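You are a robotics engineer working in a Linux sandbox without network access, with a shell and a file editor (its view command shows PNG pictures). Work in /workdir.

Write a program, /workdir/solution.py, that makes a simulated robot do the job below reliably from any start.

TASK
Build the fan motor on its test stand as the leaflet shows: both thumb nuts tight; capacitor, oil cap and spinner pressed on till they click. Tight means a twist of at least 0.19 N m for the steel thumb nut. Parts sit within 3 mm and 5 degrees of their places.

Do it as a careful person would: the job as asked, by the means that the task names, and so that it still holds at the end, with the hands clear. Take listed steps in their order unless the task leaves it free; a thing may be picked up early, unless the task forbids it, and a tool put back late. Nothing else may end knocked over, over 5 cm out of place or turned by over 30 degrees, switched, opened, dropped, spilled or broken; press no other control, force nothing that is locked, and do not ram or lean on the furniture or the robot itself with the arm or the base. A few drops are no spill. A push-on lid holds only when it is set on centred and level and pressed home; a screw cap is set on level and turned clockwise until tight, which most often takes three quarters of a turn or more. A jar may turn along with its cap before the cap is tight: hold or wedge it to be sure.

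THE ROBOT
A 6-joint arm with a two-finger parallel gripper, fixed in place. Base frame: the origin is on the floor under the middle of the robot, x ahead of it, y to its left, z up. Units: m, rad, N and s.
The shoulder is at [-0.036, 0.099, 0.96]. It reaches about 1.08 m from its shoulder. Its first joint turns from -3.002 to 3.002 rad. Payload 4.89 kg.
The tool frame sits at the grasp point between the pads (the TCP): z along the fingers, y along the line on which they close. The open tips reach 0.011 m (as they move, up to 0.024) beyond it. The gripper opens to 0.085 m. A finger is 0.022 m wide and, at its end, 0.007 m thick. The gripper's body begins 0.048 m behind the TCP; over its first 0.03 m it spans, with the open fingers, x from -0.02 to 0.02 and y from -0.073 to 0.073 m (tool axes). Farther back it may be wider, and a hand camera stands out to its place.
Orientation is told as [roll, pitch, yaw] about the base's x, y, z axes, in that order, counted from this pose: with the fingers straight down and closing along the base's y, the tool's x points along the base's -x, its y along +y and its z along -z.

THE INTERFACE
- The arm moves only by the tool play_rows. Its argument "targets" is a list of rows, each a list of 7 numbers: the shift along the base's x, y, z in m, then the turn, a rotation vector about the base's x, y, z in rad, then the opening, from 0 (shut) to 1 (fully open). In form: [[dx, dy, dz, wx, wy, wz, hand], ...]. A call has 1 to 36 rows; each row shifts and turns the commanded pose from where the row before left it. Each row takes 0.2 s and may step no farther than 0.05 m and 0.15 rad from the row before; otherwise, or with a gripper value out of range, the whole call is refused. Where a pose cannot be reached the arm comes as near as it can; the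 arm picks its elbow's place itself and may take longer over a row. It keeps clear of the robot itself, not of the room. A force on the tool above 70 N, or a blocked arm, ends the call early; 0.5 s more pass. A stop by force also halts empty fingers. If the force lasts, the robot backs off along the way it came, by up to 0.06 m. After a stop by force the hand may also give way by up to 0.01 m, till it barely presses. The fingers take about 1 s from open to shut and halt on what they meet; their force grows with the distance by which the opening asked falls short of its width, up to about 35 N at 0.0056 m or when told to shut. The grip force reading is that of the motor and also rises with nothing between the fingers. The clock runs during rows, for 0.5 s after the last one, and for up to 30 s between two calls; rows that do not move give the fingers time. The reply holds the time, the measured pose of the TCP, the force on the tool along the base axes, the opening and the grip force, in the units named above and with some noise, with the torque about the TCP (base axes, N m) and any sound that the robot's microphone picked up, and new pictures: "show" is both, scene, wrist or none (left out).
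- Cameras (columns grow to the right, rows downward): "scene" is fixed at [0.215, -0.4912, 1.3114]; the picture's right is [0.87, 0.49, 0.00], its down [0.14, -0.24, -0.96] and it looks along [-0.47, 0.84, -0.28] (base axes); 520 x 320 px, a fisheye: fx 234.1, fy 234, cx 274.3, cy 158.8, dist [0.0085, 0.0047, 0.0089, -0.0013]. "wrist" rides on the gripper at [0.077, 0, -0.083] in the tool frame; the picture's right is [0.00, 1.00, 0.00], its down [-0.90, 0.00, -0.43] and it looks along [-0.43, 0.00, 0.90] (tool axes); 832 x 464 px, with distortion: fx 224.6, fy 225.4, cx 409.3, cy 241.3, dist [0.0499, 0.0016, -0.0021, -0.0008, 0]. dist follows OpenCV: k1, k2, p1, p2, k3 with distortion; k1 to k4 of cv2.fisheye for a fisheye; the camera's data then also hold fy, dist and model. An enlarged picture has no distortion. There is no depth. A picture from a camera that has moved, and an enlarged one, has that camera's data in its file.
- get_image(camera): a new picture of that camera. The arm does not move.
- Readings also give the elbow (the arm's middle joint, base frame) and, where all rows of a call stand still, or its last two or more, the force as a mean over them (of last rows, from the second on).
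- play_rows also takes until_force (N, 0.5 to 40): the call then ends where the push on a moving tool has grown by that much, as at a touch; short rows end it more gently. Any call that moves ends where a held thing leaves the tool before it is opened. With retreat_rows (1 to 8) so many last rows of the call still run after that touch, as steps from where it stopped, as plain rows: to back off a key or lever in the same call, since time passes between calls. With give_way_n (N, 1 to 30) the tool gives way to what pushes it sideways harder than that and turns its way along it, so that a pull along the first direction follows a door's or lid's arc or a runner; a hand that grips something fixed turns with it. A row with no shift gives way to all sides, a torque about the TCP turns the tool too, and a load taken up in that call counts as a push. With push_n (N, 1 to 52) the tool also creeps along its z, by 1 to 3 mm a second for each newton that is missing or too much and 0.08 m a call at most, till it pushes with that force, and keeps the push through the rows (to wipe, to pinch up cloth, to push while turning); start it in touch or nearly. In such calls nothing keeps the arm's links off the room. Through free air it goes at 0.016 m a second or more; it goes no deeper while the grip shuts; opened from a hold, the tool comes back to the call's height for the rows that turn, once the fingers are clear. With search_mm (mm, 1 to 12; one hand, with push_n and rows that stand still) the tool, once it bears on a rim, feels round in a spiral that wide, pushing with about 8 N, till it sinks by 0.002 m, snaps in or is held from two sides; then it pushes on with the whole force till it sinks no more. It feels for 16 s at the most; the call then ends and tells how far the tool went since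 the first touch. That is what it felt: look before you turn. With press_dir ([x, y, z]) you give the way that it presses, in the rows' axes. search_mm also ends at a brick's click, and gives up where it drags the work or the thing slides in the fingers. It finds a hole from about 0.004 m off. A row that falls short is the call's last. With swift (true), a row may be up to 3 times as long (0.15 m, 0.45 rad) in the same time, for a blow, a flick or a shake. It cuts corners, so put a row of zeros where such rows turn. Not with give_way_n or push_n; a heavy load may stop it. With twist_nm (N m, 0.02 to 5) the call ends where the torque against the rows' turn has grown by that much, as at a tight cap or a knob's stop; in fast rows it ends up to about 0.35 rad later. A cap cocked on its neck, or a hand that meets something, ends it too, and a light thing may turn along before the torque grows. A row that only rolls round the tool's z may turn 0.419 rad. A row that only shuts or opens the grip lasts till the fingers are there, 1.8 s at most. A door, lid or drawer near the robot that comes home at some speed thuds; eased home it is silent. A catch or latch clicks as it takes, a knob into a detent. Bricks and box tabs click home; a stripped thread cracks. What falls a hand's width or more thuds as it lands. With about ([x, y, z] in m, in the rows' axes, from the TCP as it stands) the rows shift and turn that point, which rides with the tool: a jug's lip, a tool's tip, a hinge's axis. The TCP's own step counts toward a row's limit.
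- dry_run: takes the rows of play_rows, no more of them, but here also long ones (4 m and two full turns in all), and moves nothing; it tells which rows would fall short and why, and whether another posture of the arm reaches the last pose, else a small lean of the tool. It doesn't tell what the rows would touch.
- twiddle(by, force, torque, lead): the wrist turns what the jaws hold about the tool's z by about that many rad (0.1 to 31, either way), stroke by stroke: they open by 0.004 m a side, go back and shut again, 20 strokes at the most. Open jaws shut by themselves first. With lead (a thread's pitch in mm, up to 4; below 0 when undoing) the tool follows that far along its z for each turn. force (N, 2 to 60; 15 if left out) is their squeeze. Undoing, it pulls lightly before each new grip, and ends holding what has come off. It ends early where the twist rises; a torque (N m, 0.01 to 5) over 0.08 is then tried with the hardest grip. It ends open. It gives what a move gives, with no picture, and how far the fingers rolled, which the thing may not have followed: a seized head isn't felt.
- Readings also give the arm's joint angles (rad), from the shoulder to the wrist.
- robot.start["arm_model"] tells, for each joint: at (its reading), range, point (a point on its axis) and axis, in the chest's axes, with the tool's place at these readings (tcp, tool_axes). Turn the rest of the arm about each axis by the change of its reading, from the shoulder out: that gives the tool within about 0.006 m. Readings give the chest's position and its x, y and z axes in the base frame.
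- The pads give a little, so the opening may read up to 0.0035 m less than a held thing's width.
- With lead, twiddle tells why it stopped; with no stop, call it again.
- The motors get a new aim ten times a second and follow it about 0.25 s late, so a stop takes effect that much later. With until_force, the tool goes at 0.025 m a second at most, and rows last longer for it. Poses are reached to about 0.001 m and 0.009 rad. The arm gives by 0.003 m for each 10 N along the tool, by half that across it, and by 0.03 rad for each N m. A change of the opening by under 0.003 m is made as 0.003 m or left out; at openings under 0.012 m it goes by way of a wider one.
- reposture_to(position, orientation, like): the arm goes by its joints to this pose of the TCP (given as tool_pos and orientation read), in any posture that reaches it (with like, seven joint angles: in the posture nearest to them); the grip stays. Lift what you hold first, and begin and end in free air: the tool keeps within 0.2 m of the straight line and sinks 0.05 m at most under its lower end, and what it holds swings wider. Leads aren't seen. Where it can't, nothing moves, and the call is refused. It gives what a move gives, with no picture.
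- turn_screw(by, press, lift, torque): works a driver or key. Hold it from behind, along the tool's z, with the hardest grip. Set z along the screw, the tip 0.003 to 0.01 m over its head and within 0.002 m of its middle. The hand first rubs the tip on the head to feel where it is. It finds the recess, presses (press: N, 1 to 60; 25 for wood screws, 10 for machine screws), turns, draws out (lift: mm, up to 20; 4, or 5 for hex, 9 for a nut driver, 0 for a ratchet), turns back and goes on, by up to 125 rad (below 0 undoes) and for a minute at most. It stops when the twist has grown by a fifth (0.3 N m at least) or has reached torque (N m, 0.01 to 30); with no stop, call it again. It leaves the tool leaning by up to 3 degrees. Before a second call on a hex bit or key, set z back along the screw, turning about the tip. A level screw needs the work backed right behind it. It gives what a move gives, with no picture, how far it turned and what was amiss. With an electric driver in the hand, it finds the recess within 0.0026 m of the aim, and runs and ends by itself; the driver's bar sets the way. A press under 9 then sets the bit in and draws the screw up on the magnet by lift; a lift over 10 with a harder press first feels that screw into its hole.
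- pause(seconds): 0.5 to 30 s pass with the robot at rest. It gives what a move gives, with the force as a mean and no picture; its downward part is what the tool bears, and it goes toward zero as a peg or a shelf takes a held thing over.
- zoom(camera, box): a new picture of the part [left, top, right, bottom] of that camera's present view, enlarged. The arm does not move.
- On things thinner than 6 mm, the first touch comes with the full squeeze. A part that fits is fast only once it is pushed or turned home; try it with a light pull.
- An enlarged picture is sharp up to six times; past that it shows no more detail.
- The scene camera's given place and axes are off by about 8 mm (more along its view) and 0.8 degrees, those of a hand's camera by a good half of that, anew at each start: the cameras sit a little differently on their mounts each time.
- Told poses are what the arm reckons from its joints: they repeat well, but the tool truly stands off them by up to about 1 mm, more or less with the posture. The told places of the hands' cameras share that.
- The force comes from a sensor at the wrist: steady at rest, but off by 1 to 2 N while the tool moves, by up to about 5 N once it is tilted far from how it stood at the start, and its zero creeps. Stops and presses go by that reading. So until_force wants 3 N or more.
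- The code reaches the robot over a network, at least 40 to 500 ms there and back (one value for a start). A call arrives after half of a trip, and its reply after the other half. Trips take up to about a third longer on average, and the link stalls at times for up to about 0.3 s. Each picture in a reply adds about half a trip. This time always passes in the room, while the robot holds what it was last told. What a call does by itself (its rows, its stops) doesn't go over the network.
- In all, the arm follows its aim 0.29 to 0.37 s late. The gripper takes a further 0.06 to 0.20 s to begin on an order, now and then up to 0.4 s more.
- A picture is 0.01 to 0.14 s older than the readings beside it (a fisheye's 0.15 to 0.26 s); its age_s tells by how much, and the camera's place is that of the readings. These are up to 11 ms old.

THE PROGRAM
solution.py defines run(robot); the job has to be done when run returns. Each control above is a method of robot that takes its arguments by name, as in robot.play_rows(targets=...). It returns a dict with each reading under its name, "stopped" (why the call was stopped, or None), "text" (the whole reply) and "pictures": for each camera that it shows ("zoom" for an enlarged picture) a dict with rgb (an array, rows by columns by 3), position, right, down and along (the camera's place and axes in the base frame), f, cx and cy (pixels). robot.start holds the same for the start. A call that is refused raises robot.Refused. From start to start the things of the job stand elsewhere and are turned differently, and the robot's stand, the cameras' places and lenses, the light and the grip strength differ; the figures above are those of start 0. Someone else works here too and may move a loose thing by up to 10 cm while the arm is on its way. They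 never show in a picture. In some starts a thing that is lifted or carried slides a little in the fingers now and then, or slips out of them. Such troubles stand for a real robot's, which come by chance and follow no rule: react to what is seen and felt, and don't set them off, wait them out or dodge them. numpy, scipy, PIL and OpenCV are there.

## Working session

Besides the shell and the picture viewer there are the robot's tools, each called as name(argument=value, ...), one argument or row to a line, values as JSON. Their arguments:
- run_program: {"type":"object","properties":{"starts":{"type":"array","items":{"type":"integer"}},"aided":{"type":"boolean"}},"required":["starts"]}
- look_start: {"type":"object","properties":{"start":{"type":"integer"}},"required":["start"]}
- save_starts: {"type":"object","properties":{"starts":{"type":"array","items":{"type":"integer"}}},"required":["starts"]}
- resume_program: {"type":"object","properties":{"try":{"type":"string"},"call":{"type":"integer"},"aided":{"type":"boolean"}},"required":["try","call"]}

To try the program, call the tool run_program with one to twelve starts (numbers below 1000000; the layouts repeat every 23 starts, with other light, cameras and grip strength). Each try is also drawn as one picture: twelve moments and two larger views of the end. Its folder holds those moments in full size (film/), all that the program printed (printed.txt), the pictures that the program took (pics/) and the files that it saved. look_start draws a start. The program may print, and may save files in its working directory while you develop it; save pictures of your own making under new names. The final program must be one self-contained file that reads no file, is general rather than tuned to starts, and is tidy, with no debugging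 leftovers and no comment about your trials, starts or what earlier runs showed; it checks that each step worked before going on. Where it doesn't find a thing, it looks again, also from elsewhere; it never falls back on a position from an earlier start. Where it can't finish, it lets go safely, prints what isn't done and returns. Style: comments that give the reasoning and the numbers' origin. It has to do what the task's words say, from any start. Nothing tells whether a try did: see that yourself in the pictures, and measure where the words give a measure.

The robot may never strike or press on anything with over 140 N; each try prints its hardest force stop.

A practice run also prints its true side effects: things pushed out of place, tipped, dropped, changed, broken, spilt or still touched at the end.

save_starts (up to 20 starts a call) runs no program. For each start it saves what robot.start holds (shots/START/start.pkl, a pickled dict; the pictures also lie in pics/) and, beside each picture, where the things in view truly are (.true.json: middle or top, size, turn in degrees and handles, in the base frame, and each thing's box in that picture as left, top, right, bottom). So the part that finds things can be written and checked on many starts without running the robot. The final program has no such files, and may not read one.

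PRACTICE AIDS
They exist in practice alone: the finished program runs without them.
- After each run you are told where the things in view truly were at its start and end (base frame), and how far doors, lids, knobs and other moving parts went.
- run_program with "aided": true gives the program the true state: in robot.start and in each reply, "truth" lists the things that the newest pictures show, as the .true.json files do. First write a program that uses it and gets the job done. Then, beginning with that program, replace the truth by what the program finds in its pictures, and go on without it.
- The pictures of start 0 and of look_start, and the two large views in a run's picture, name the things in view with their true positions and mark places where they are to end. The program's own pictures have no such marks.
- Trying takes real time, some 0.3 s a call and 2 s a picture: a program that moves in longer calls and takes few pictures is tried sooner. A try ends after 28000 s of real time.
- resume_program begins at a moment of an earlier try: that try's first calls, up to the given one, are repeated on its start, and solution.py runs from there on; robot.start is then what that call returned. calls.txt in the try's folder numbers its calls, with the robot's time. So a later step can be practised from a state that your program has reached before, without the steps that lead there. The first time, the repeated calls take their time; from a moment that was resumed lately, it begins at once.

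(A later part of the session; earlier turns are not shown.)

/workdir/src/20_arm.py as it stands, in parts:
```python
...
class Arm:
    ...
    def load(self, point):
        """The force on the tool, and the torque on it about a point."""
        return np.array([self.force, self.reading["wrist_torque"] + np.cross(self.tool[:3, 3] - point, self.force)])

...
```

run_program(
  starts=[1072,1073,1074,1075,1076,1077,1078,1079,1080,1081,1082,1083],
)

```text
start 1072: the program ran to its end; ended at 2190 s after 970 calls; force stops 0; side effects: none; picture: runs/055_start1072/film.png
truly, at the start (base frame, m): motor test stand middle [0.605, 0.546, 0.812], turned -133.0 degrees; rubber mount middle [0.262, 0.672, 0.776], turned -45.0 degrees; rubber mount middle [0.307, 0.641, 0.776], turned -57.0 degrees; red rear bracket middle [0.434, 0.632, 0.787], turned 104.0 degrees; sleeve bearing middle [0.327, 0.582, 0.776], turned -116.0 degrees; felt ring middle [0.308, 0.718, 0.778], turned -45.0 degrees; sleeve bearing middle [0.419, 0.55, 0.776], turned -25.0 degrees; felt ring middle [0.35, 0.675, 0.778], turned -45.0 degrees; wound stator middle [0.506, 0.711, 0.785], turned 114.0 degrees; cage rotor middle [0.721, 0.555, 0.777], turned -156.0 degrees; yellow spacer middle [0.712, 0.543, 0.765], turned 48.0 degrees; silver front bracket middle [0.382, 0.757, 0.782], turned -45.0 degrees; teal fan blade middle [0.883, 0.351, 0.783], turned 48.0 degrees; steel thumb nut middle [0.558, 0.367, 0.769], turned -148.0 degrees; steel thumb nut middle [0.668, 0.256, 0.778], turned 119.0 degrees; black oil cap middle [0.811, 0.194, 0.775], turned -92.0 degrees
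truly, at the end (base frame, m): motor test stand middle [0.605, 0.546, 0.812], turned -133.0 degrees; rubber mount middle [0.58, 0.52, 0.781], turned -19.0 degrees; red rear bracket middle [0.605, 0.546, 0.8], turned 47.0 degrees; wound stator middle [0.605, 0.547, 0.821], turned 46.0 degrees; silver front bracket middle [0.605, 0.546, 0.843], turned -133.0 degrees; teal fan blade middle [0.605, 0.546, 0.885], turned 46.0 degrees; steel thumb nut middle [0.629, 0.572, 0.86], turned 120.0 degrees; black oil cap middle [0.605, 0.546, 0.859], turned -7.0 degrees; cream spinner middle [0.605, 0.546, 0.911], turned -137.0 degrees; blue run capacitor middle [0.532, 0.527, 0.794], turned 53.0 degrees; stator board middle [0.396, 0.679, 0.769], turned -45.0 degrees; rotor board middle [0.765, 0.334, 0.775], turned -46.0 degrees
capacitor fitted
rubber mount fitted
rubber mount fitted
red bracket fitted
bearing fitted
felt ring fitted
stator fitted
rotor fitted
spacer fitted
silver bracket fitted
the thumb nut bears a twist of 0.28 N m
the thumb nut bears a twist of 0.22 N m
thumb nut fitted
the thumb nut bears a twist of 0.24 N m
the thumb nut bears a twist of 0.29 N m
thumb nut fitted
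bearing fitted
felt ring fitted
oil cap fitted
fan blade fitted
spinner fitted

start 1073: the program ran to its end; ended at 2395 s after 1144 calls; force stops 0; side effects: none; picture: runs/055_start1073/film.png
truly, at the start (base frame, m): motor test stand middle [0.542, 0.621, 0.812], turned -139.0 degrees; rubber mount middle [0.482, 0.709, 0.767], turned 149.0 degrees; red rear bracket middle [0.258, 0.717, 0.783], turned 175.0 degrees; sleeve bearing middle [0.23, 0.79, 0.776], turned -116.0 degrees; felt ring middle [0.272, 0.824, 0.778], turned -45.0 degrees; felt ring middle [0.315, 0.781, 0.778], turned -45.0 degrees; wound stator middle [0.454, 0.853, 0.785], turned -37.0 degrees; cage rotor middle [0.648, 0.555, 0.82], turned -18.0 degrees; yellow spacer middle [0.707, 0.635, 0.765], turned 178.0 degrees; silver front bracket middle [0.325, 0.884, 0.779], turned 146.0 degrees; teal fan blade middle [0.817, 0.484, 0.783], turned 46.0 degrees; steel thumb nut middle [0.632, 0.477, 0.778], turned -77.0 degrees; steel thumb nut middle [0.752, 0.322, 0.778], turned -156.0 degrees; black oil cap middle [0.738, 0.401, 0.777], turned -113.0 degrees; cream spinner middle [0.699, 0.31, 0.779], turned -42.0 degrees; blue run capacitor middle [0.413, 0.69, 0.782], turned -152.0 degrees
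truly, at the end (base frame, m): motor test stand middle [0.542, 0.621, 0.812], turned -139.0 degrees; rubber mount middle [0.514, 0.597, 0.781], turned 67.0 degrees; red rear bracket middle [0.541, 0.621, 0.8], turned -139.0 degrees; wound stator middle [0.542, 0.621, 0.821], turned -139.0 degrees; silver front bracket middle [0.541, 0.621, 0.843], turned 41.0 degrees; teal fan blade middle [0.541, 0.621, 0.886], turned 131.0 degrees; steel thumb nut middle [0.569, 0.645, 0.86], turned -104.0 degrees; black oil cap middle [0.541, 0.621, 0.859], turned -95.0 degrees; cream spinner middle [0.541, 0.621, 0.911], turned -49.0 degrees; blue run capacitor middle [0.467, 0.609, 0.794], turned 128.0 degrees; rotor board middle [0.721, 0.431, 0.775], turned -45.0 degrees
capacitor fitted
rubber mount fitted
rubber mount fitted
red bracket fitted
bearing fitted
felt ring fitted
stator fitted
rotor fitted
spacer fitted
silver bracket fitted
the thumb nut bears a twist of 0.22 N m
the thumb nut bears a twist of 0.42 N m
thumb nut fitted
the thumb nut bears a twist of 0.34 N m
the thumb nut bears a twist of 0.30 N m
thumb nut fitted
bearing fitted
felt ring fitted
oil cap fitted
fan blade fitted
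spinner fitted

start 1074: the program ran to its end; ended at 2366 s after 1268 calls; force stops 0; side effects: none; picture: runs/055_start1074/film.png
truly, at the start (base frame, m): motor test stand middle [0.532, 0.729, 0.812], turned 47.0 degrees; rubber mount middle [0.469, 0.866, 0.768], turned 135.0 degrees; rubber mount middle [0.237, 0.793, 0.776], turned -96.0 degrees; red rear bracket middle [0.343, 0.753, 0.788], turned -45.0 degrees; sleeve bearing middle [0.201, 0.778, 0.776], turned 26.0 degrees; felt ring middle [0.237, 0.859, 0.778], turned -45.0 degrees; sleeve bearing middle [0.258, 0.891, 0.776], turned 125.0 degrees; felt ring middle [0.279, 0.817, 0.778], turned -45.0 degrees; wound stator middle [0.394, 0.824, 0.785], turned 29.0 degrees; cage rotor middle [0.753, 0.712, 0.777], turned 136.0 degrees; yellow spacer middle [0.621, 0.572, 0.774], turned 122.0 degrees; silver front bracket middle [0.311, 0.898, 0.782], turned -45.0 degrees; teal fan blade middle [0.775, 0.53, 0.783], turned -135.0 degrees; steel thumb nut middle [0.488, 0.508, 0.769], turned 78.0 degrees; steel thumb nut middle [0.726, 0.378, 0.778], turned -65.0 degrees; black oil cap middle [0.616, 0.405, 0.777], turned 145.0 degrees
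truly, at the end (base frame, m): motor test stand middle [0.532, 0.729, 0.812], turned 47.0 degrees; rubber mount middle [0.507, 0.703, 0.781], turned -123.0 degrees; red rear bracket middle [0.532, 0.729, 0.8], turned -133.0 degrees; wound stator middle [0.533, 0.729, 0.821], turned 47.0 degrees; cage rotor middle [0.533, 0.729, 0.85], turned -129.0 degrees; silver front bracket middle [0.533, 0.729, 0.843], turned -134.0 degrees; teal fan blade middle [0.533, 0.729, 0.885], turned -132.0 degrees; steel thumb nut middle [0.508, 0.703, 0.86], turned 59.0 degrees; steel thumb nut middle [0.557, 0.755, 0.86], turned -70.0 degrees; black oil cap middle [0.533, 0.729, 0.859], turned 166.0 degrees; cream spinner middle [0.533, 0.729, 0.911], turned 60.0 degrees; blue run capacitor middle [0.605, 0.748, 0.794], turned 172.0 degrees; rotor board middle [0.698, 0.478, 0.775], turned -41.0 degrees
capacitor fitted
rubber mount fitted
rubber mount: it cannot be made out between the fingers; trying again
rubber mount fitted
red bracket fitted
the bearing is not where it was; trying again
bearing fitted
felt ring fitted
stator fitted
rotor fitted
spacer fitted
silver bracket fitted
the thumb nut bears a twist of 0.23 N m
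the thumb nut bears a twist of 0.24 N m
thumb nut fitted
the thumb nut bears a twist of 0.22 N m
the thumb nut bears a twist of 0.28 N m
thumb nut fitted
bearing fitted
felt ring fitted
oil cap fitted
fan blade fitted
spinner fitted

start 1075: the program ran to its end; ended at 1950 s after 898 calls; force stops 0; side effects: none; picture: runs/055_start1075/film.png
truly, at the start (base frame, m): motor test stand middle [0.54, 0.557, 0.812], turned 180.0 degrees; red rear bracket middle [0.322, 0.613, 0.788], turned -47.0 degrees; sleeve bearing middle [0.384, 0.75, 0.776], turned -120.0 degrees; felt ring middle [0.237, 0.718, 0.778], turned -45.0 degrees; sleeve bearing middle [0.417, 0.492, 0.767], turned -120.0 degrees; felt ring middle [0.279, 0.675, 0.778], turned -45.0 degrees; wound stator middle [0.415, 0.661, 0.785], turned 26.0 degrees; cage rotor middle [0.669, 0.481, 0.833], turned 141.0 degrees; yellow spacer middle [0.625, 0.439, 0.774], turned 26.0 degrees; silver front bracket middle [0.311, 0.757, 0.782], turned -45.0 degrees; teal fan blade middle [0.791, 0.396, 0.783], turned -73.0 degrees; steel thumb nut middle [0.495, 0.32, 0.77], turned 37.0 degrees; steel thumb nut middle [0.743, 0.194, 0.77], turned 37.0 degrees; black oil cap middle [0.673, 0.245, 0.777], turned -105.0 degrees; cream spinner middle [0.652, 0.151, 0.774], turned -47.0 degrees; blue run capacitor middle [0.35, 0.789, 0.782], turned -50.0 degrees
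truly, at the end (base frame, m): motor test stand middle [0.54, 0.557, 0.812], turned 180.0 degrees; red rear bracket middle [0.54, 0.557, 0.8], turned 180.0 degrees; wound stator middle [0.54, 0.558, 0.821], turned 0.0 degrees; silver front bracket middle [0.54, 0.557, 0.843], turned 180.0 degrees; teal fan blade middle [0.54, 0.557, 0.886], turned -90.0 degrees; steel thumb nut middle [0.576, 0.557, 0.86], turned 40.0 degrees; steel thumb nut middle [0.504, 0.557, 0.86], turned -31.0 degrees; black oil cap middle [0.54, 0.557, 0.859], turned -119.0 degrees; cream spinner middle [0.54, 0.557, 0.911], turned 131.0 degrees; blue run capacitor middle [0.476, 0.598, 0.794], turned 151.0 degrees; rotor board middle [0.686, 0.325, 0.775], turned -45.0 degrees; stator board middle [0.325, 0.679, 0.769], turned -45.0 degrees
capacitor fitted
rubber mount fitted
rubber mount fitted
red bracket fitted
bearing fitted
felt ring fitted
stator fitted
rotor fitted
spacer fitted
silver bracket fitted
the thumb nut bears a twist of 0.34 N m
the thumb nut bears a twist of 0.29 N m
thumb nut fitted
the thumb nut bears a twist of 0.34 N m
the thumb nut bears a twist of 0.32 N m
thumb nut fitted
bearing fitted
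felt ring fitted
oil cap fitted
fan blade fitted
spinner fitted

start 1076: the program ran to its end; ended at 1909 s after 937 calls; force stops 0; side effects: none; picture: runs/055_start1076/film.png
truly, at the start (base frame, m): motor test stand middle [0.527, 0.653, 0.812], turned -75.0 degrees; rubber mount middle [0.162, 0.756, 0.776], turned -152.0 degrees; rubber mount middle [0.198, 0.735, 0.776], turned -45.0 degrees; red rear bracket middle [0.308, 0.718, 0.788], turned -45.0 degrees; sleeve bearing middle [0.335, 0.636, 0.767], turned -165.0 degrees; felt ring middle [0.202, 0.824, 0.778], turned -45.0 degrees; sleeve bearing middle [0.297, 0.61, 0.767], turned 164.0 degrees; felt ring middle [0.244, 0.781, 0.778], turned -45.0 degrees; wound stator middle [0.42, 0.841, 0.784], turned 125.0 degrees; cage rotor middle [0.64, 0.548, 0.832], turned -45.0 degrees; yellow spacer middle [0.614, 0.491, 0.774], turned 62.0 degrees; silver front bracket middle [0.276, 0.863, 0.782], turned -45.0 degrees; teal fan blade middle [0.749, 0.363, 0.783], turned -146.0 degrees; steel thumb nut middle [0.542, 0.44, 0.778], turned -114.0 degrees; steel thumb nut middle [0.809, 0.476, 0.77], turned 111.0 degrees; black oil cap middle [0.58, 0.302, 0.775], turned -159.0 degrees
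truly, at the end (base frame, m): motor test stand middle [0.527, 0.653, 0.812], turned -74.0 degrees; rubber mount middle [0.517, 0.687, 0.781], turned 121.0 degrees; red rear bracket middle [0.527, 0.653, 0.8], turned -75.0 degrees; wound stator middle [0.527, 0.653, 0.821], turned 105.0 degrees; cage rotor middle [0.527, 0.653, 0.85], turned -39.0 degrees; silver front bracket middle [0.527, 0.653, 0.843], turned -75.0 degrees; teal fan blade middle [0.527, 0.652, 0.886], turned -75.0 degrees; steel thumb nut middle [0.517, 0.687, 0.86], turned -66.0 degrees; steel thumb nut middle [0.536, 0.618, 0.86], turned 119.0 degrees; black oil cap middle [0.527, 0.653, 0.859], turned -131.0 degrees; cream spinner middle [0.527, 0.653, 0.911], turned 146.0 degrees; blue run capacitor middle [0.505, 0.58, 0.794], turned -36.0 degrees; rotor board middle [0.651, 0.431, 0.775], turned -45.0 degrees
capacitor fitted
rubber mount fitted
rubber mount fitted
red bracket fitted
bearing fitted
felt ring fitted
stator fitted
rotor fitted
the spacer is not where it was; trying again
spacer fitted
silver bracket fitted
the thumb nut bears a twist of 0.32 N m
the thumb nut bears a twist of 0.28 N m
thumb nut fitted
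the thumb nut bears a twist of 0.24 N m
the thumb nut bears a twist of 0.32 N m
thumb nut fitted
bearing fitted
felt ring fitted
oil cap fitted
fan blade fitted
spinner fitted

start 1077: the program ran to its end; ended at 1963 s after 996 calls; force stops 0; side effects: none; picture: runs/055_start1077/film.png
truly, at the start (base frame, m): motor test stand middle [0.584, 0.667, 0.812], turned 53.0 degrees; rubber mount middle [0.228, 0.76, 0.776], turned -60.0 degrees; rubber mount middle [0.269, 0.735, 0.776], turned -45.0 degrees; red rear bracket middle [0.462, 0.734, 0.781], turned -18.0 degrees; sleeve bearing middle [0.552, 0.786, 0.767], turned 1.0 degrees; felt ring middle [0.272, 0.824, 0.778], turned -45.0 degrees; sleeve bearing middle [0.395, 0.63, 0.767], turned -170.0 degrees; felt ring middle [0.315, 0.781, 0.778], turned -45.0 degrees; wound stator middle [0.385, 0.824, 0.785], turned 149.0 degrees; cage rotor middle [0.655, 0.517, 0.829], turned -159.0 degrees; silver front bracket middle [0.396, 0.947, 0.773], turned 126.0 degrees; teal fan blade middle [0.859, 0.44, 0.783], turned -14.0 degrees; steel thumb nut middle [0.543, 0.483, 0.769], turned 121.0 degrees; steel thumb nut middle [0.655, 0.395, 0.778], turned 124.0 degrees; black oil cap middle [0.673, 0.328, 0.777], turned -46.0 degrees; cream spinner middle [0.831, 0.276, 0.771], turned 73.0 degrees
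truly, at the end (base frame, m): motor test stand middle [0.584, 0.667, 0.812], turned 53.0 degrees; rubber mount middle [0.562, 0.638, 0.781], turned -108.0 degrees; red rear bracket middle [0.585, 0.667, 0.8], turned 53.0 degrees; wound stator middle [0.585, 0.667, 0.821], turned 53.0 degrees; silver front bracket middle [0.585, 0.667, 0.843], turned -127.0 degrees; teal fan blade middle [0.585, 0.667, 0.885], turned -37.0 degrees; steel thumb nut middle [0.606, 0.695, 0.86], turned 113.0 degrees; black oil cap middle [0.585, 0.667, 0.859], turned -19.0 degrees; cream spinner middle [0.585, 0.667, 0.911], turned -20.0 degrees; rotor board middle [0.722, 0.423, 0.775], turned -46.0 degrees
capacitor fitted
rubber mount fitted
rubber mount fitted
red bracket fitted
bearing fitted
felt ring fitted
stator fitted
rotor fitted
spacer fitted
the silver bracket is not where it was; trying again
silver bracket fitted
the thumb nut bears a twist of 0.22 N m
the thumb nut bears a twist of 0.26 N m
thumb nut fitted
the thumb nut bears a twist of 0.29 N m
the thumb nut bears a twist of 0.30 N m
thumb nut fitted
bearing fitted
felt ring fitted
oil cap fitted
fan blade fitted
spinner fitted

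start 1078: the program ran to its end; ended at 1813 s after 941 calls; force stops 0; side effects: none; picture: runs/055_start1078/film.png
truly, at the start (base frame, m): motor test stand middle [0.482, 0.626, 0.812], turned -138.0 degrees; rubber mount middle [0.118, 0.74, 0.776], turned -45.0 degrees; rubber mount middle [0.286, 0.695, 0.776], turned -47.0 degrees; red rear bracket middle [0.327, 0.641, 0.779], turned 55.0 degrees; sleeve bearing middle [0.214, 0.69, 0.776], turned -128.0 degrees; felt ring middle [0.164, 0.786, 0.778], turned -45.0 degrees; sleeve bearing middle [0.392, 0.803, 0.767], turned 117.0 degrees; felt ring middle [0.207, 0.744, 0.778], turned -45.0 degrees; wound stator middle [0.341, 0.751, 0.785], turned -45.0 degrees; cage rotor middle [0.484, 0.563, 0.778], turned -132.0 degrees; yellow spacer middle [0.575, 0.447, 0.774], turned 83.0 degrees; silver front bracket middle [0.238, 0.825, 0.782], turned -45.0 degrees; teal fan blade middle [0.748, 0.349, 0.783], turned -17.0 degrees; steel thumb nut middle [0.441, 0.453, 0.769], turned -162.0 degrees; steel thumb nut middle [0.542, 0.332, 0.778], turned 155.0 degrees; black oil cap middle [0.563, 0.286, 0.777], turned -43.0 degrees
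truly, at the end (base frame, m): motor test stand middle [0.481, 0.626, 0.812], turned -138.0 degrees; rubber mount middle [0.455, 0.603, 0.781], turned -122.0 degrees; red rear bracket middle [0.481, 0.626, 0.8], turned 42.0 degrees; wound stator middle [0.482, 0.626, 0.821], turned -138.0 degrees; cage rotor middle [0.482, 0.626, 0.85], turned -139.0 degrees; silver front bracket middle [0.482, 0.626, 0.843], turned -139.0 degrees; teal fan blade middle [0.482, 0.626, 0.885], turned 41.0 degrees; steel thumb nut middle [0.508, 0.65, 0.86], turned 166.0 degrees; black oil cap middle [0.482, 0.626, 0.859], turned -17.0 degrees; cream spinner middle [0.482, 0.626, 0.911], turned 110.0 degrees; blue run capacitor middle [0.407, 0.614, 0.794], turned 121.0 degrees; rotor board middle [0.606, 0.383, 0.775], turned -43.0 degrees; stator board middle [0.253, 0.748, 0.769], turned -45.0 degrees
capacitor fitted
rubber mount fitted
rubber mount fitted
red bracket fitted
bearing fitted
felt ring fitted
stator fitted
rotor fitted
spacer fitted
silver bracket fitted
the thumb nut bears a twist of 0.26 N m
the thumb nut bears a twist of 0.24 N m
thumb nut fitted
the thumb nut bears a twist of 0.31 N m
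the thumb nut bears a twist of 0.33 N m
thumb nut fitted
bearing fitted
felt ring fitted
oil cap fitted
fan blade fitted
spinner fitted

start 1079: the program ran to its end; ended at 2036 s after 1070 calls; force stops 0; side effects: none; picture: runs/055_start1079/film.png
truly, at the start (base frame, m): motor test stand middle [0.551, 0.609, 0.812], turned -115.0 degrees; rubber mount middle [0.313, 0.738, 0.776], turned -120.0 degrees; red rear bracket middle [0.401, 0.683, 0.784], turned 129.0 degrees; sleeve bearing middle [0.377, 0.777, 0.776], turned 27.0 degrees; sleeve bearing middle [0.349, 0.816, 0.776], turned -92.0 degrees; wound stator middle [0.479, 0.763, 0.785], turned 67.0 degrees; cage rotor middle [0.612, 0.619, 0.778], turned 45.0 degrees; yellow spacer middle [0.744, 0.588, 0.774], turned -176.0 degrees; silver front bracket middle [0.369, 0.865, 0.782], turned -48.0 degrees; teal fan blade middle [0.867, 0.404, 0.783], turned -20.0 degrees; steel thumb nut middle [0.609, 0.484, 0.778], turned -105.0 degrees; steel thumb nut middle [0.721, 0.498, 0.778], turned 42.0 degrees; black oil cap middle [0.669, 0.281, 0.775], turned -147.0 degrees; cream spinner middle [0.717, 0.257, 0.779], turned 40.0 degrees; blue run capacitor middle [0.485, 0.872, 0.773], turned 4.0 degrees
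truly, at the end (base frame, m): motor test stand middle [0.551, 0.609, 0.812], turned -115.0 degrees; rubber mount middle [0.536, 0.576, 0.781], turned -90.0 degrees; red rear bracket middle [0.551, 0.608, 0.8], turned 65.0 degrees; wound stator middle [0.55, 0.608, 0.821], turned 65.0 degrees; cage rotor middle [0.551, 0.608, 0.85], turned 66.0 degrees; silver front bracket middle [0.551, 0.608, 0.843], turned -115.0 degrees; teal fan blade middle [0.551, 0.609, 0.886], turned -25.0 degrees; steel thumb nut middle [0.566, 0.641, 0.86], turned -73.0 degrees; black oil cap middle [0.551, 0.608, 0.859], turned -154.0 degrees; cream spinner middle [0.551, 0.608, 0.911], turned 61.0 degrees; blue run capacitor middle [0.488, 0.568, 0.794], turned -97.0 degrees; rotor board middle [0.722, 0.431, 0.775], turned -45.0 degrees
capacitor fitted
rubber mount fitted
rubber mount fitted
red bracket fitted
bearing fitted
felt ring fitted
stator fitted
rotor fitted
spacer fitted
silver bracket fitted
the thumb nut is not where it was; trying again
the thumb nut bears a twist of 0.27 N m
the thumb nut bears a twist of 0.26 N m
thumb nut fitted
the thumb nut bears a twist of 0.25 N m
the thumb nut bears a twist of 0.32 N m
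thumb nut fitted
bearing fitted
felt ring: it slipped out of the fingers; trying again
felt ring fitted
oil cap fitted
fan blade fitted
spinner fitted

start 1080: the program ran to its end; ended at 3147 s after 1222 calls; force stops 0; side effects: none; picture: runs/055_start1080/film.png
truly, at the start (base frame, m): motor test stand middle [0.499, 0.602, 0.812], turned 33.0 degrees; rubber mount middle [0.2, 0.631, 0.776], turned 6.0 degrees; rubber mount middle [0.179, 0.68, 0.776], turned 136.0 degrees; red rear bracket middle [0.339, 0.665, 0.786], turned 158.0 degrees; sleeve bearing middle [0.23, 0.779, 0.776], turned 60.0 degrees; felt ring middle [0.202, 0.753, 0.778], turned -45.0 degrees; sleeve bearing middle [0.239, 0.656, 0.776], turned 82.0 degrees; felt ring middle [0.244, 0.711, 0.778], turned -45.0 degrees; wound stator middle [0.411, 0.715, 0.785], turned 121.0 degrees; cage rotor middle [0.687, 0.51, 0.829], turned -35.0 degrees; yellow spacer middle [0.554, 0.489, 0.765], turned 132.0 degrees; silver front bracket middle [0.276, 0.792, 0.782], turned -45.0 degrees; teal fan blade middle [0.813, 0.403, 0.782], turned -7.0 degrees; steel thumb nut middle [0.506, 0.302, 0.77], turned -39.0 degrees; steel thumb nut middle [0.661, 0.276, 0.778], turned -75.0 degrees; black oil cap middle [0.582, 0.334, 0.777], turned 166.0 degrees
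truly, at the end (base frame, m): motor test stand middle [0.499, 0.602, 0.812], turned 33.0 degrees; rubber mount middle [0.469, 0.582, 0.781], turned -3.0 degrees; red rear bracket middle [0.499, 0.602, 0.8], turned -148.0 degrees; wound stator middle [0.499, 0.602, 0.821], turned 33.0 degrees; cage rotor middle [0.499, 0.602, 0.85], turned -22.0 degrees; silver front bracket middle [0.499, 0.602, 0.843], turned 32.0 degrees; teal fan blade middle [0.499, 0.602, 0.885], turned 32.0 degrees; steel thumb nut middle [0.529, 0.621, 0.86], turned -94.0 degrees; black oil cap middle [0.499, 0.602, 0.859], turned -165.0 degrees; cream spinner middle [0.499, 0.602, 0.911], turned -63.0 degrees; blue run capacitor middle [0.574, 0.603, 0.794], turned -94.0 degrees; rotor board middle [0.651, 0.361, 0.775], turned -45.0 degrees; stator board middle [0.29, 0.714, 0.769], turned -45.0 degrees
capacitor fitted
rubber mount fitted
rubber mount fitted
red bracket fitted
bearing fitted
felt ring fitted
stator fitted
rotor fitted
spacer fitted
silver bracket: it slipped out of the fingers; trying again
silver bracket: it does not go on; trying again
silver bracket: it does not go on; trying again
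silver bracket: it does not go on; trying again
looking at the spacer again
silver bracket: it slipped out of the fingers; trying again
silver bracket: it slipped out of the fingers; trying again
silver bracket fitted
the thumb nut bears a twist of 0.22 N m
the thumb nut bears a twist of 0.23 N m
thumb nut fitted
the thumb nut bears a twist of 0.25 N m
the thumb nut bears a twist of 0.46 N m
thumb nut fitted
bearing: it slipped out of the fingers; trying again
bearing fitted
felt ring fitted
oil cap fitted
fan blade fitted
spinner fitted

start 1081: the program ran to its end; ended at 1883 s after 940 calls; force stops 0; side effects: none; picture: runs/055_start1081/film.png
truly, at the start (base frame, m): motor test stand middle [0.527, 0.601, 0.812], turned -145.0 degrees; rubber mount middle [0.34, 0.737, 0.776], turned 136.0 degrees; rubber mount middle [0.421, 0.739, 0.776], turned -68.0 degrees; red rear bracket middle [0.449, 0.682, 0.777], turned 49.0 degrees; sleeve bearing middle [0.375, 0.724, 0.776], turned 66.0 degrees; felt ring middle [0.272, 0.819, 0.778], turned -40.0 degrees; sleeve bearing middle [0.395, 0.766, 0.776], turned 77.0 degrees; felt ring middle [0.318, 0.78, 0.778], turned -40.0 degrees; wound stator middle [0.451, 0.798, 0.785], turned -40.0 degrees; cage rotor middle [0.689, 0.514, 0.833], turned 150.0 degrees; silver front bracket middle [0.343, 0.863, 0.782], turned -40.0 degrees; teal fan blade middle [0.818, 0.371, 0.783], turned 90.0 degrees; steel thumb nut middle [0.582, 0.378, 0.778], turned -174.0 degrees; steel thumb nut middle [0.649, 0.478, 0.778], turned -42.0 degrees; black oil cap middle [0.665, 0.294, 0.777], turned 104.0 degrees; cream spinner middle [0.701, 0.259, 0.779], turned -155.0 degrees
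truly, at the end (base frame, m): motor test stand middle [0.527, 0.601, 0.812], turned -145.0 degrees; rubber mount middle [0.497, 0.581, 0.781], turned -47.0 degrees; red rear bracket middle [0.527, 0.601, 0.8], turned 35.0 degrees; wound stator middle [0.527, 0.601, 0.821], turned -146.0 degrees; cage rotor middle [0.527, 0.601, 0.85], turned 171.0 degrees; silver front bracket middle [0.527, 0.602, 0.843], turned -145.0 degrees; teal fan blade middle [0.527, 0.601, 0.885], turned 125.0 degrees; steel thumb nut middle [0.556, 0.622, 0.86], turned 159.0 degrees; black oil cap middle [0.527, 0.602, 0.859], turned 141.0 degrees; cream spinner middle [0.527, 0.601, 0.911], turned -148.0 degrees; blue run capacitor middle [0.451, 0.598, 0.794], turned -162.0 degrees
capacitor fitted
rubber mount fitted
rubber mount fitted
red bracket fitted
bearing fitted
felt ring fitted
stator fitted
rotor fitted
the spacer is not where it was; trying again
spacer fitted
silver bracket fitted
the thumb nut bears a twist of 0.22 N m
the thumb nut bears a twist of 0.25 N m
thumb nut fitted
the thumb nut bears a twist of 0.26 N m
the thumb nut bears a twist of 0.28 N m
thumb nut fitted
bearing fitted
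felt ring fitted
oil cap fitted
fan blade fitted
spinner fitted

start 1082: the program ran to its end; ended at 2023 s after 938 calls; force stops 0; side effects: none; picture: runs/055_start1082/film.png
truly, at the start (base frame, m): motor test stand middle [0.58, 0.591, 0.812], turned -48.0 degrees; rubber mount middle [0.233, 0.719, 0.776], turned -141.0 degrees; red rear bracket middle [0.421, 0.647, 0.786], turned 115.0 degrees; sleeve bearing middle [0.31, 0.606, 0.776], turned -36.0 degrees; felt ring middle [0.272, 0.753, 0.778], turned -45.0 degrees; sleeve bearing middle [0.354, 0.58, 0.776], turned -45.0 degrees; felt ring middle [0.315, 0.711, 0.778], turned -45.0 degrees; wound stator middle [0.449, 0.718, 0.785], turned -45.0 degrees; cage rotor middle [0.708, 0.605, 0.777], turned 151.0 degrees; yellow spacer middle [0.651, 0.501, 0.765], turned 58.0 degrees; silver front bracket middle [0.346, 0.792, 0.782], turned -45.0 degrees; teal fan blade middle [0.842, 0.289, 0.782], turned 115.0 degrees; steel thumb nut middle [0.586, 0.396, 0.778], turned -90.0 degrees; steel thumb nut middle [0.762, 0.405, 0.778], turned -114.0 degrees; black oil cap middle [0.62, 0.301, 0.777], turned -23.0 degrees; cream spinner middle [0.69, 0.328, 0.779], turned 41.0 degrees
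truly, at the end (base frame, m): motor test stand middle [0.58, 0.591, 0.812], turned -48.0 degrees; red rear bracket middle [0.581, 0.591, 0.8], turned -48.0 degrees; wound stator middle [0.581, 0.591, 0.821], turned 132.0 degrees; cage rotor middle [0.581, 0.592, 0.85], turned 136.0 degrees; silver front bracket middle [0.581, 0.592, 0.843], turned 132.0 degrees; teal fan blade middle [0.581, 0.592, 0.885], turned -138.0 degrees; steel thumb nut middle [0.556, 0.618, 0.86], turned 154.0 degrees; steel thumb nut middle [0.605, 0.565, 0.86], turned -56.0 degrees; black oil cap middle [0.581, 0.592, 0.859], turned 57.0 degrees; cream spinner middle [0.581, 0.592, 0.911], turned 45.0 degrees; blue run capacitor middle [0.594, 0.517, 0.794], turned -47.0 degrees; rotor board middle [0.724, 0.36, 0.775], turned -45.0 degrees; stator board middle [0.361, 0.714, 0.769], turned -45.0 degrees
capacitor fitted
rubber mount fitted
rubber mount fitted
red bracket fitted
bearing fitted
felt ring fitted
stator fitted
rotor fitted
spacer fitted
silver bracket fitted
the thumb nut bears a twist of 0.24 N m
the thumb nut bears a twist of 0.27 N m
thumb nut fitted
the thumb nut bears a twist of 0.29 N m
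the thumb nut bears a twist of 0.26 N m
thumb nut fitted
bearing fitted
felt ring fitted
oil cap fitted
fan blade fitted
spinner fitted

start 1083: the program ran to its end; ended at 2296 s after 1129 calls; force stops 0; side effects: none; picture: runs/055_start1083/film.png
truly, at the start (base frame, m): motor test stand middle [0.615, 0.516, 0.812], turned -138.0 degrees; rubber mount middle [0.412, 0.751, 0.776], turned -71.0 degrees; rubber mount middle [0.361, 0.675, 0.776], turned -135.0 degrees; red rear bracket middle [0.457, 0.537, 0.772], turned 41.0 degrees; sleeve bearing middle [0.363, 0.612, 0.776], turned 165.0 degrees; felt ring middle [0.343, 0.753, 0.778], turned -45.0 degrees; sleeve bearing middle [0.537, 0.626, 0.767], turned -65.0 degrees; felt ring middle [0.385, 0.711, 0.778], turned -45.0 degrees; wound stator middle [0.497, 0.689, 0.785], turned -147.0 degrees; cage rotor middle [0.853, 0.415, 0.788], turned 48.0 degrees; yellow spacer middle [0.747, 0.616, 0.765], turned 123.0 degrees; silver front bracket middle [0.473, 0.828, 0.782], turned -40.0 degrees; teal fan blade middle [0.885, 0.361, 0.784], turned -42.0 degrees; steel thumb nut middle [0.681, 0.404, 0.778], turned 37.0 degrees; steel thumb nut middle [0.7, 0.303, 0.778], turned -41.0 degrees; black oil cap middle [0.815, 0.261, 0.777], turned 20.0 degrees
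truly, at the end (base frame, m): motor test stand middle [0.615, 0.516, 0.812], turned -138.0 degrees; rubber mount middle [0.589, 0.491, 0.781], turned -105.0 degrees; red rear bracket middle [0.615, 0.515, 0.8], turned 42.0 degrees; wound stator middle [0.616, 0.516, 0.821], turned 42.0 degrees; silver front bracket middle [0.615, 0.516, 0.843], turned 42.0 degrees; teal fan blade middle [0.615, 0.516, 0.885], turned -48.0 degrees; steel thumb nut middle [0.642, 0.54, 0.86], turned -45.0 degrees; black oil cap middle [0.615, 0.516, 0.859], turned 35.0 degrees; cream spinner middle [0.615, 0.516, 0.911], turned -127.0 degrees; blue run capacitor middle [0.541, 0.502, 0.794], turned -95.0 degrees; rotor board middle [0.792, 0.362, 0.775], turned -41.0 degrees
capacitor fitted
rubber mount fitted
rubber mount fitted
red bracket fitted
bearing fitted
felt ring fitted
stator: it slipped out of the fingers; trying again
stator fitted
rotor fitted
spacer fitted
silver bracket fitted
the thumb nut bears a twist of 0.23 N m
the thumb nut bears a twist of 0.23 N m
thumb nut fitted
the thumb nut bears a twist of 0.22 N m
the thumb nut bears a twist of 0.22 N m
thumb nut fitted
bearing fitted
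felt ring fitted
oil cap fitted
fan blade fitted
spinner fitted
```

```bash
cd /workdir; export OMP_NUM_THREADS=1 OPENBLAS_NUM_THREADS=1; cmp solution.py dev/final_candidate_5.py && cmp solution.py runs/055_start1072/solution.py && echo same; cat dev/t77.py; python3 dev/t77.py 055; for d in runs/055_*; do echo $d $(grep -c slipped $d/printed.txt) $(grep -c "not where" $d/printed.txt) $(grep -c "does not go on" $d/printed.txt); done; cat runs/055_*/printed.txt | grep twist | awk '{print $8}' | sort | sed -n '1p;$p'; ls runs/055_start1080/film; ls runs/055_start1080/pics | tail -4
```

```text
same
import glob,cv2,numpy as np,json,sys
tiles=[]
for d in sorted(glob.glob('/workdir/runs/%s_*'%sys.argv[1])):
    fs=sorted(glob.glob(d+'/pics/*_zoom.png'),key=lambda f:int(f.split('/')[-1].split('_')[0]))
    J=[json.load(open(f[:-4]+'.json')) for f in fs]
    A=sum(np.eye(3)-np.outer(j['along'],j['along']) for j in J[-2:]); p=np.linalg.solve(A,sum((np.eye(3)-np.outer(j['along'],j['along']))@j['position'] for j in J[-2:]))
    got=[]
    for f,j in list(zip(fs,J))[::-1]:
        v=p-j['position']
        if np.linalg.norm(np.cross(v,j['along']))<.03 and np.linalg.norm(v)>.22:
            im=cv2.imread(f); h,w=im.shape[:2]; c=im[h//3:2*h//3,w//2-h//4:w//2+h//4].astype(int)
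            if ((c[...,1]>c[...,2]*1.4)&(c[...,1]>60)).mean()<.02: got.append(im)
        if len(got)==2: break
    for im in got:
        h,w=im.shape[:2]; im=cv2.resize(im[:,w//2-int(h*.6):w//2+int(h*.6)],(312,260),interpolation=cv2.INTER_AREA)
        im=np.uint8(255*(im/255.)**.7); cv2.putText(im,d[-4:],(4,18),0,.6,(0,255,255),2); tiles.append(im)
tiles+=[0*tiles[0]]*(-len(tiles)%6)
cv2.imwrite('/tmp/m.png',np.vstack([np.hstack(tiles[i:i+6]) for i in range(0,len(tiles),6)]))
runs/055_start1072 0 0 0
runs/055_start1073 0 0 0
runs/055_start1074 0 1 0
runs/055_start1075 0 0 0
runs/055_start1076 0 1 0
runs/055_start1077 0 1 0
runs/055_start1078 0 0 0
runs/055_start1079 1 1 0
runs/055_start1080 4 0 3
runs/055_start1081 0 1 0
runs/055_start1082 0 0 0
runs/055_start1083 1 0 0
0.22
0.46
00_0s.png
01_53s.png
02_151s.png
03_310s.png
04_487s.png
05_746s.png
06_1030s.png
07_1267s.png
08_1558s.png
09_2150s.png
10_2646s.png
11_3147s.png
927_zoom.json
927_zoom.png
930_zoom.json
930_zoom.png
```

View /tmp/m.png

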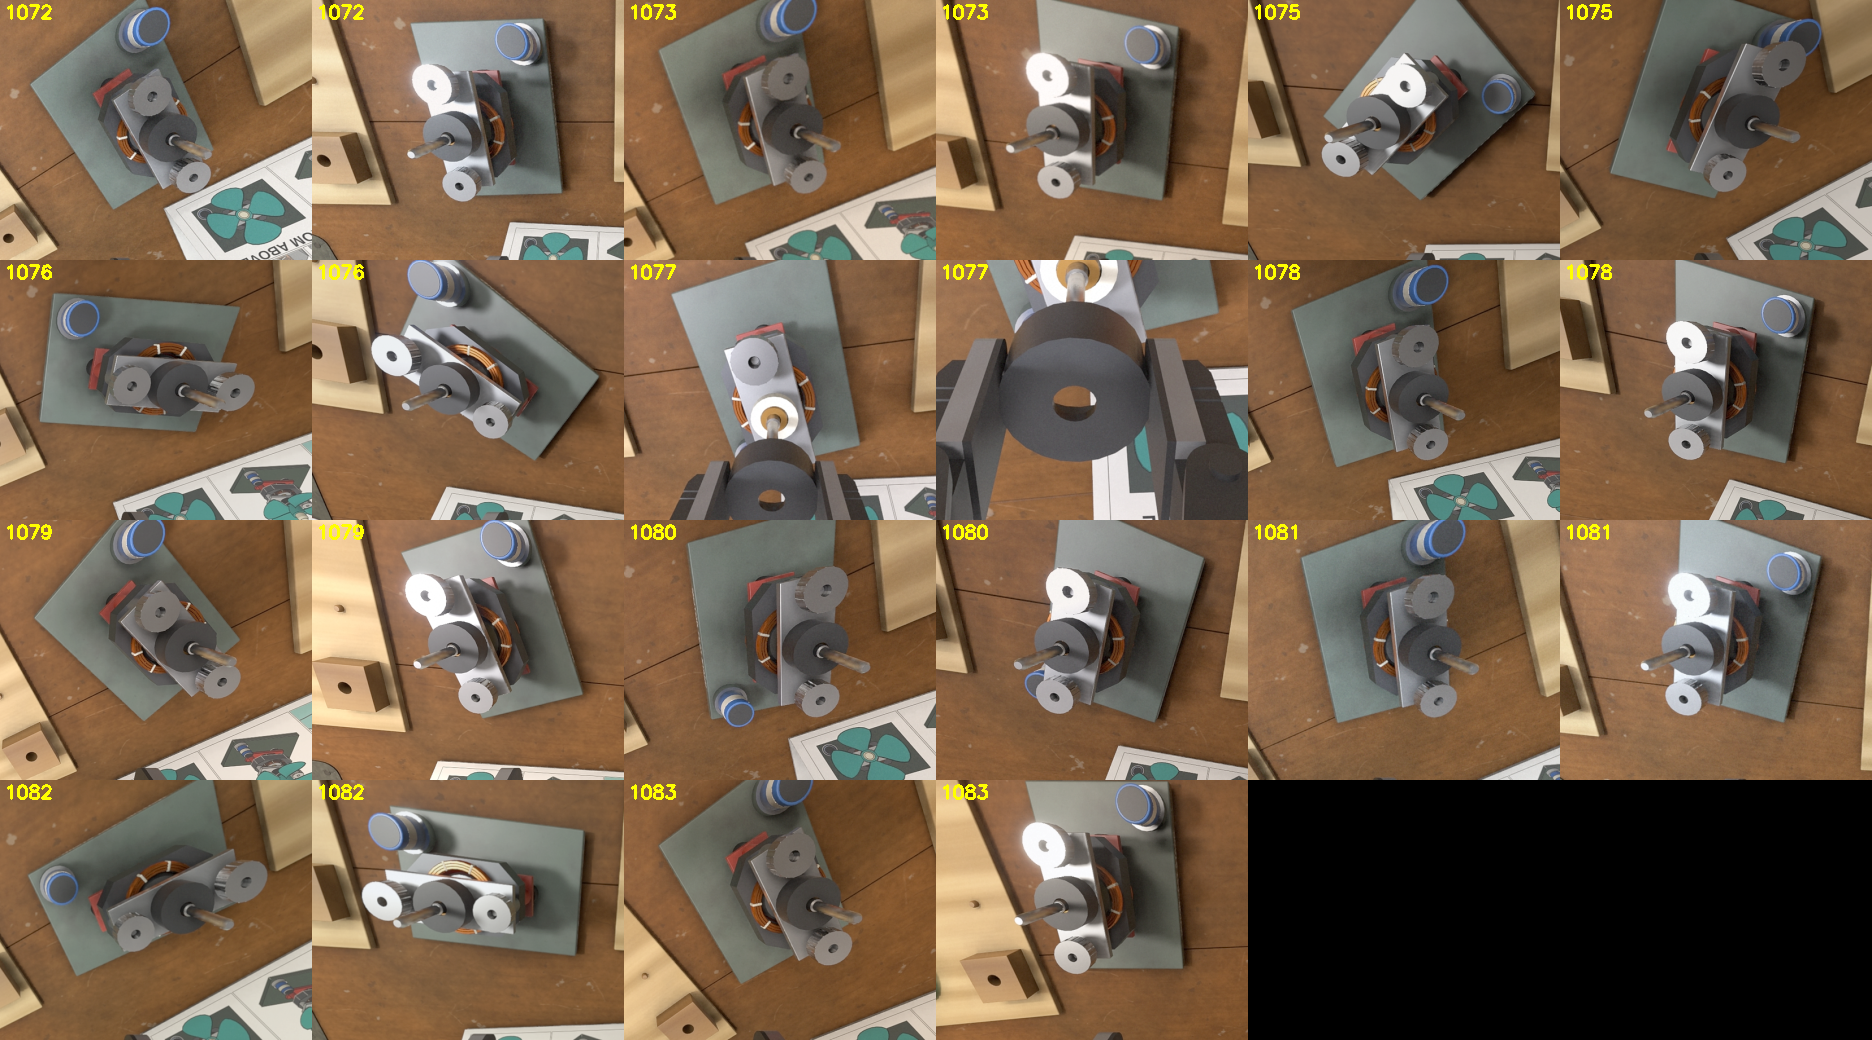

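```bash
cd /workdir; export OMP_NUM_THREADS=1; cat dev/t78.py; python3 - <<'E'
import glob,cv2,numpy as np,json
S={1074:(0.532,0.729),1077:(0.584,0.667),1080:(0.499,0.602)}
rows=[]
for s,(x,y) in S.items():
    d='/workdir/runs/055_start%d'%s
    fs=sorted(glob.glob(d+'/pics/*_zoom.png'),key=lambda f:int(f.split('/')[-1].split('_')[0]))
    got=[]
    for f in fs:
        j=json.load(open(f[:-4]+'.json')); v=np.array([x,y,.83])-j['position']
        if np.linalg.norm(np.cross(v,j['along']))<.035 and np.linalg.norm(v)>.22: got.append(f)
    print(s,[g.split('/')[-1][:-9] for g in got])
    idx=np.linspace(len(got)*0.45,len(got)-1,12).astype(int)
    t=[]
    for i in idx:
        im=cv2.imread(got[i]); h,w=im.shape[:2]; im=cv2.resize(im[:,w//2-int(h*.6):w//2+int(h*.6)],(312,260),interpolation=cv2.INTER_AREA)
        im=np.uint8(255*(im/255.)**.7); cv2.putText(im,'%d #%s'%(s,got[i].split('/')[-1][:-9]),(4,18),0,.6,(0,255,255),2); t.append(im)
    rows+=[np.hstack(t[:6]),np.hstack(t[6:])]
cv2.imwrite('/tmp/m2.png',np.vstack(rows))
E
```

```text
import glob,cv2,numpy as np,sys
d,a,b=sys.argv[1],int(sys.argv[2]),int(sys.argv[3]); W=int(sys.argv[4]) if len(sys.argv)>4 else 156
fs=sorted(glob.glob(f'/workdir/runs/{d}/pics/*_zoom.png'),key=lambda f:int(f.split('/')[-1].split('_')[0]))
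fs=[f for f in fs if a<=int(f.split('/')[-1].split('_')[0])<=b]; t=[]; n=1872//W
for f in fs:
    im=cv2.imread(f); h,w=im.shape[:2]; im=cv2.resize(im[:,w//2-int(h*.6):w//2+int(h*.6)],(W,W*5//6),interpolation=cv2.INTER_AREA)
    im=np.uint8(255*(im/255.)**.7); cv2.putText(im,f.split('/')[-1].split('_')[0],(2,12),0,.45,(0,255,255),1); t.append(im)
t+=[0*t[0]]*(-len(t)%n); print(len(fs))
cv2.imwrite('/tmp/m.png',np.vstack([np.hstack(t[i:i+n]) for i in range(0,len(t),n)]))
1074 ['054', '1279', '1280']
1077 ['060', '980', '981']
1080 ['010', '1215', '1216']
```

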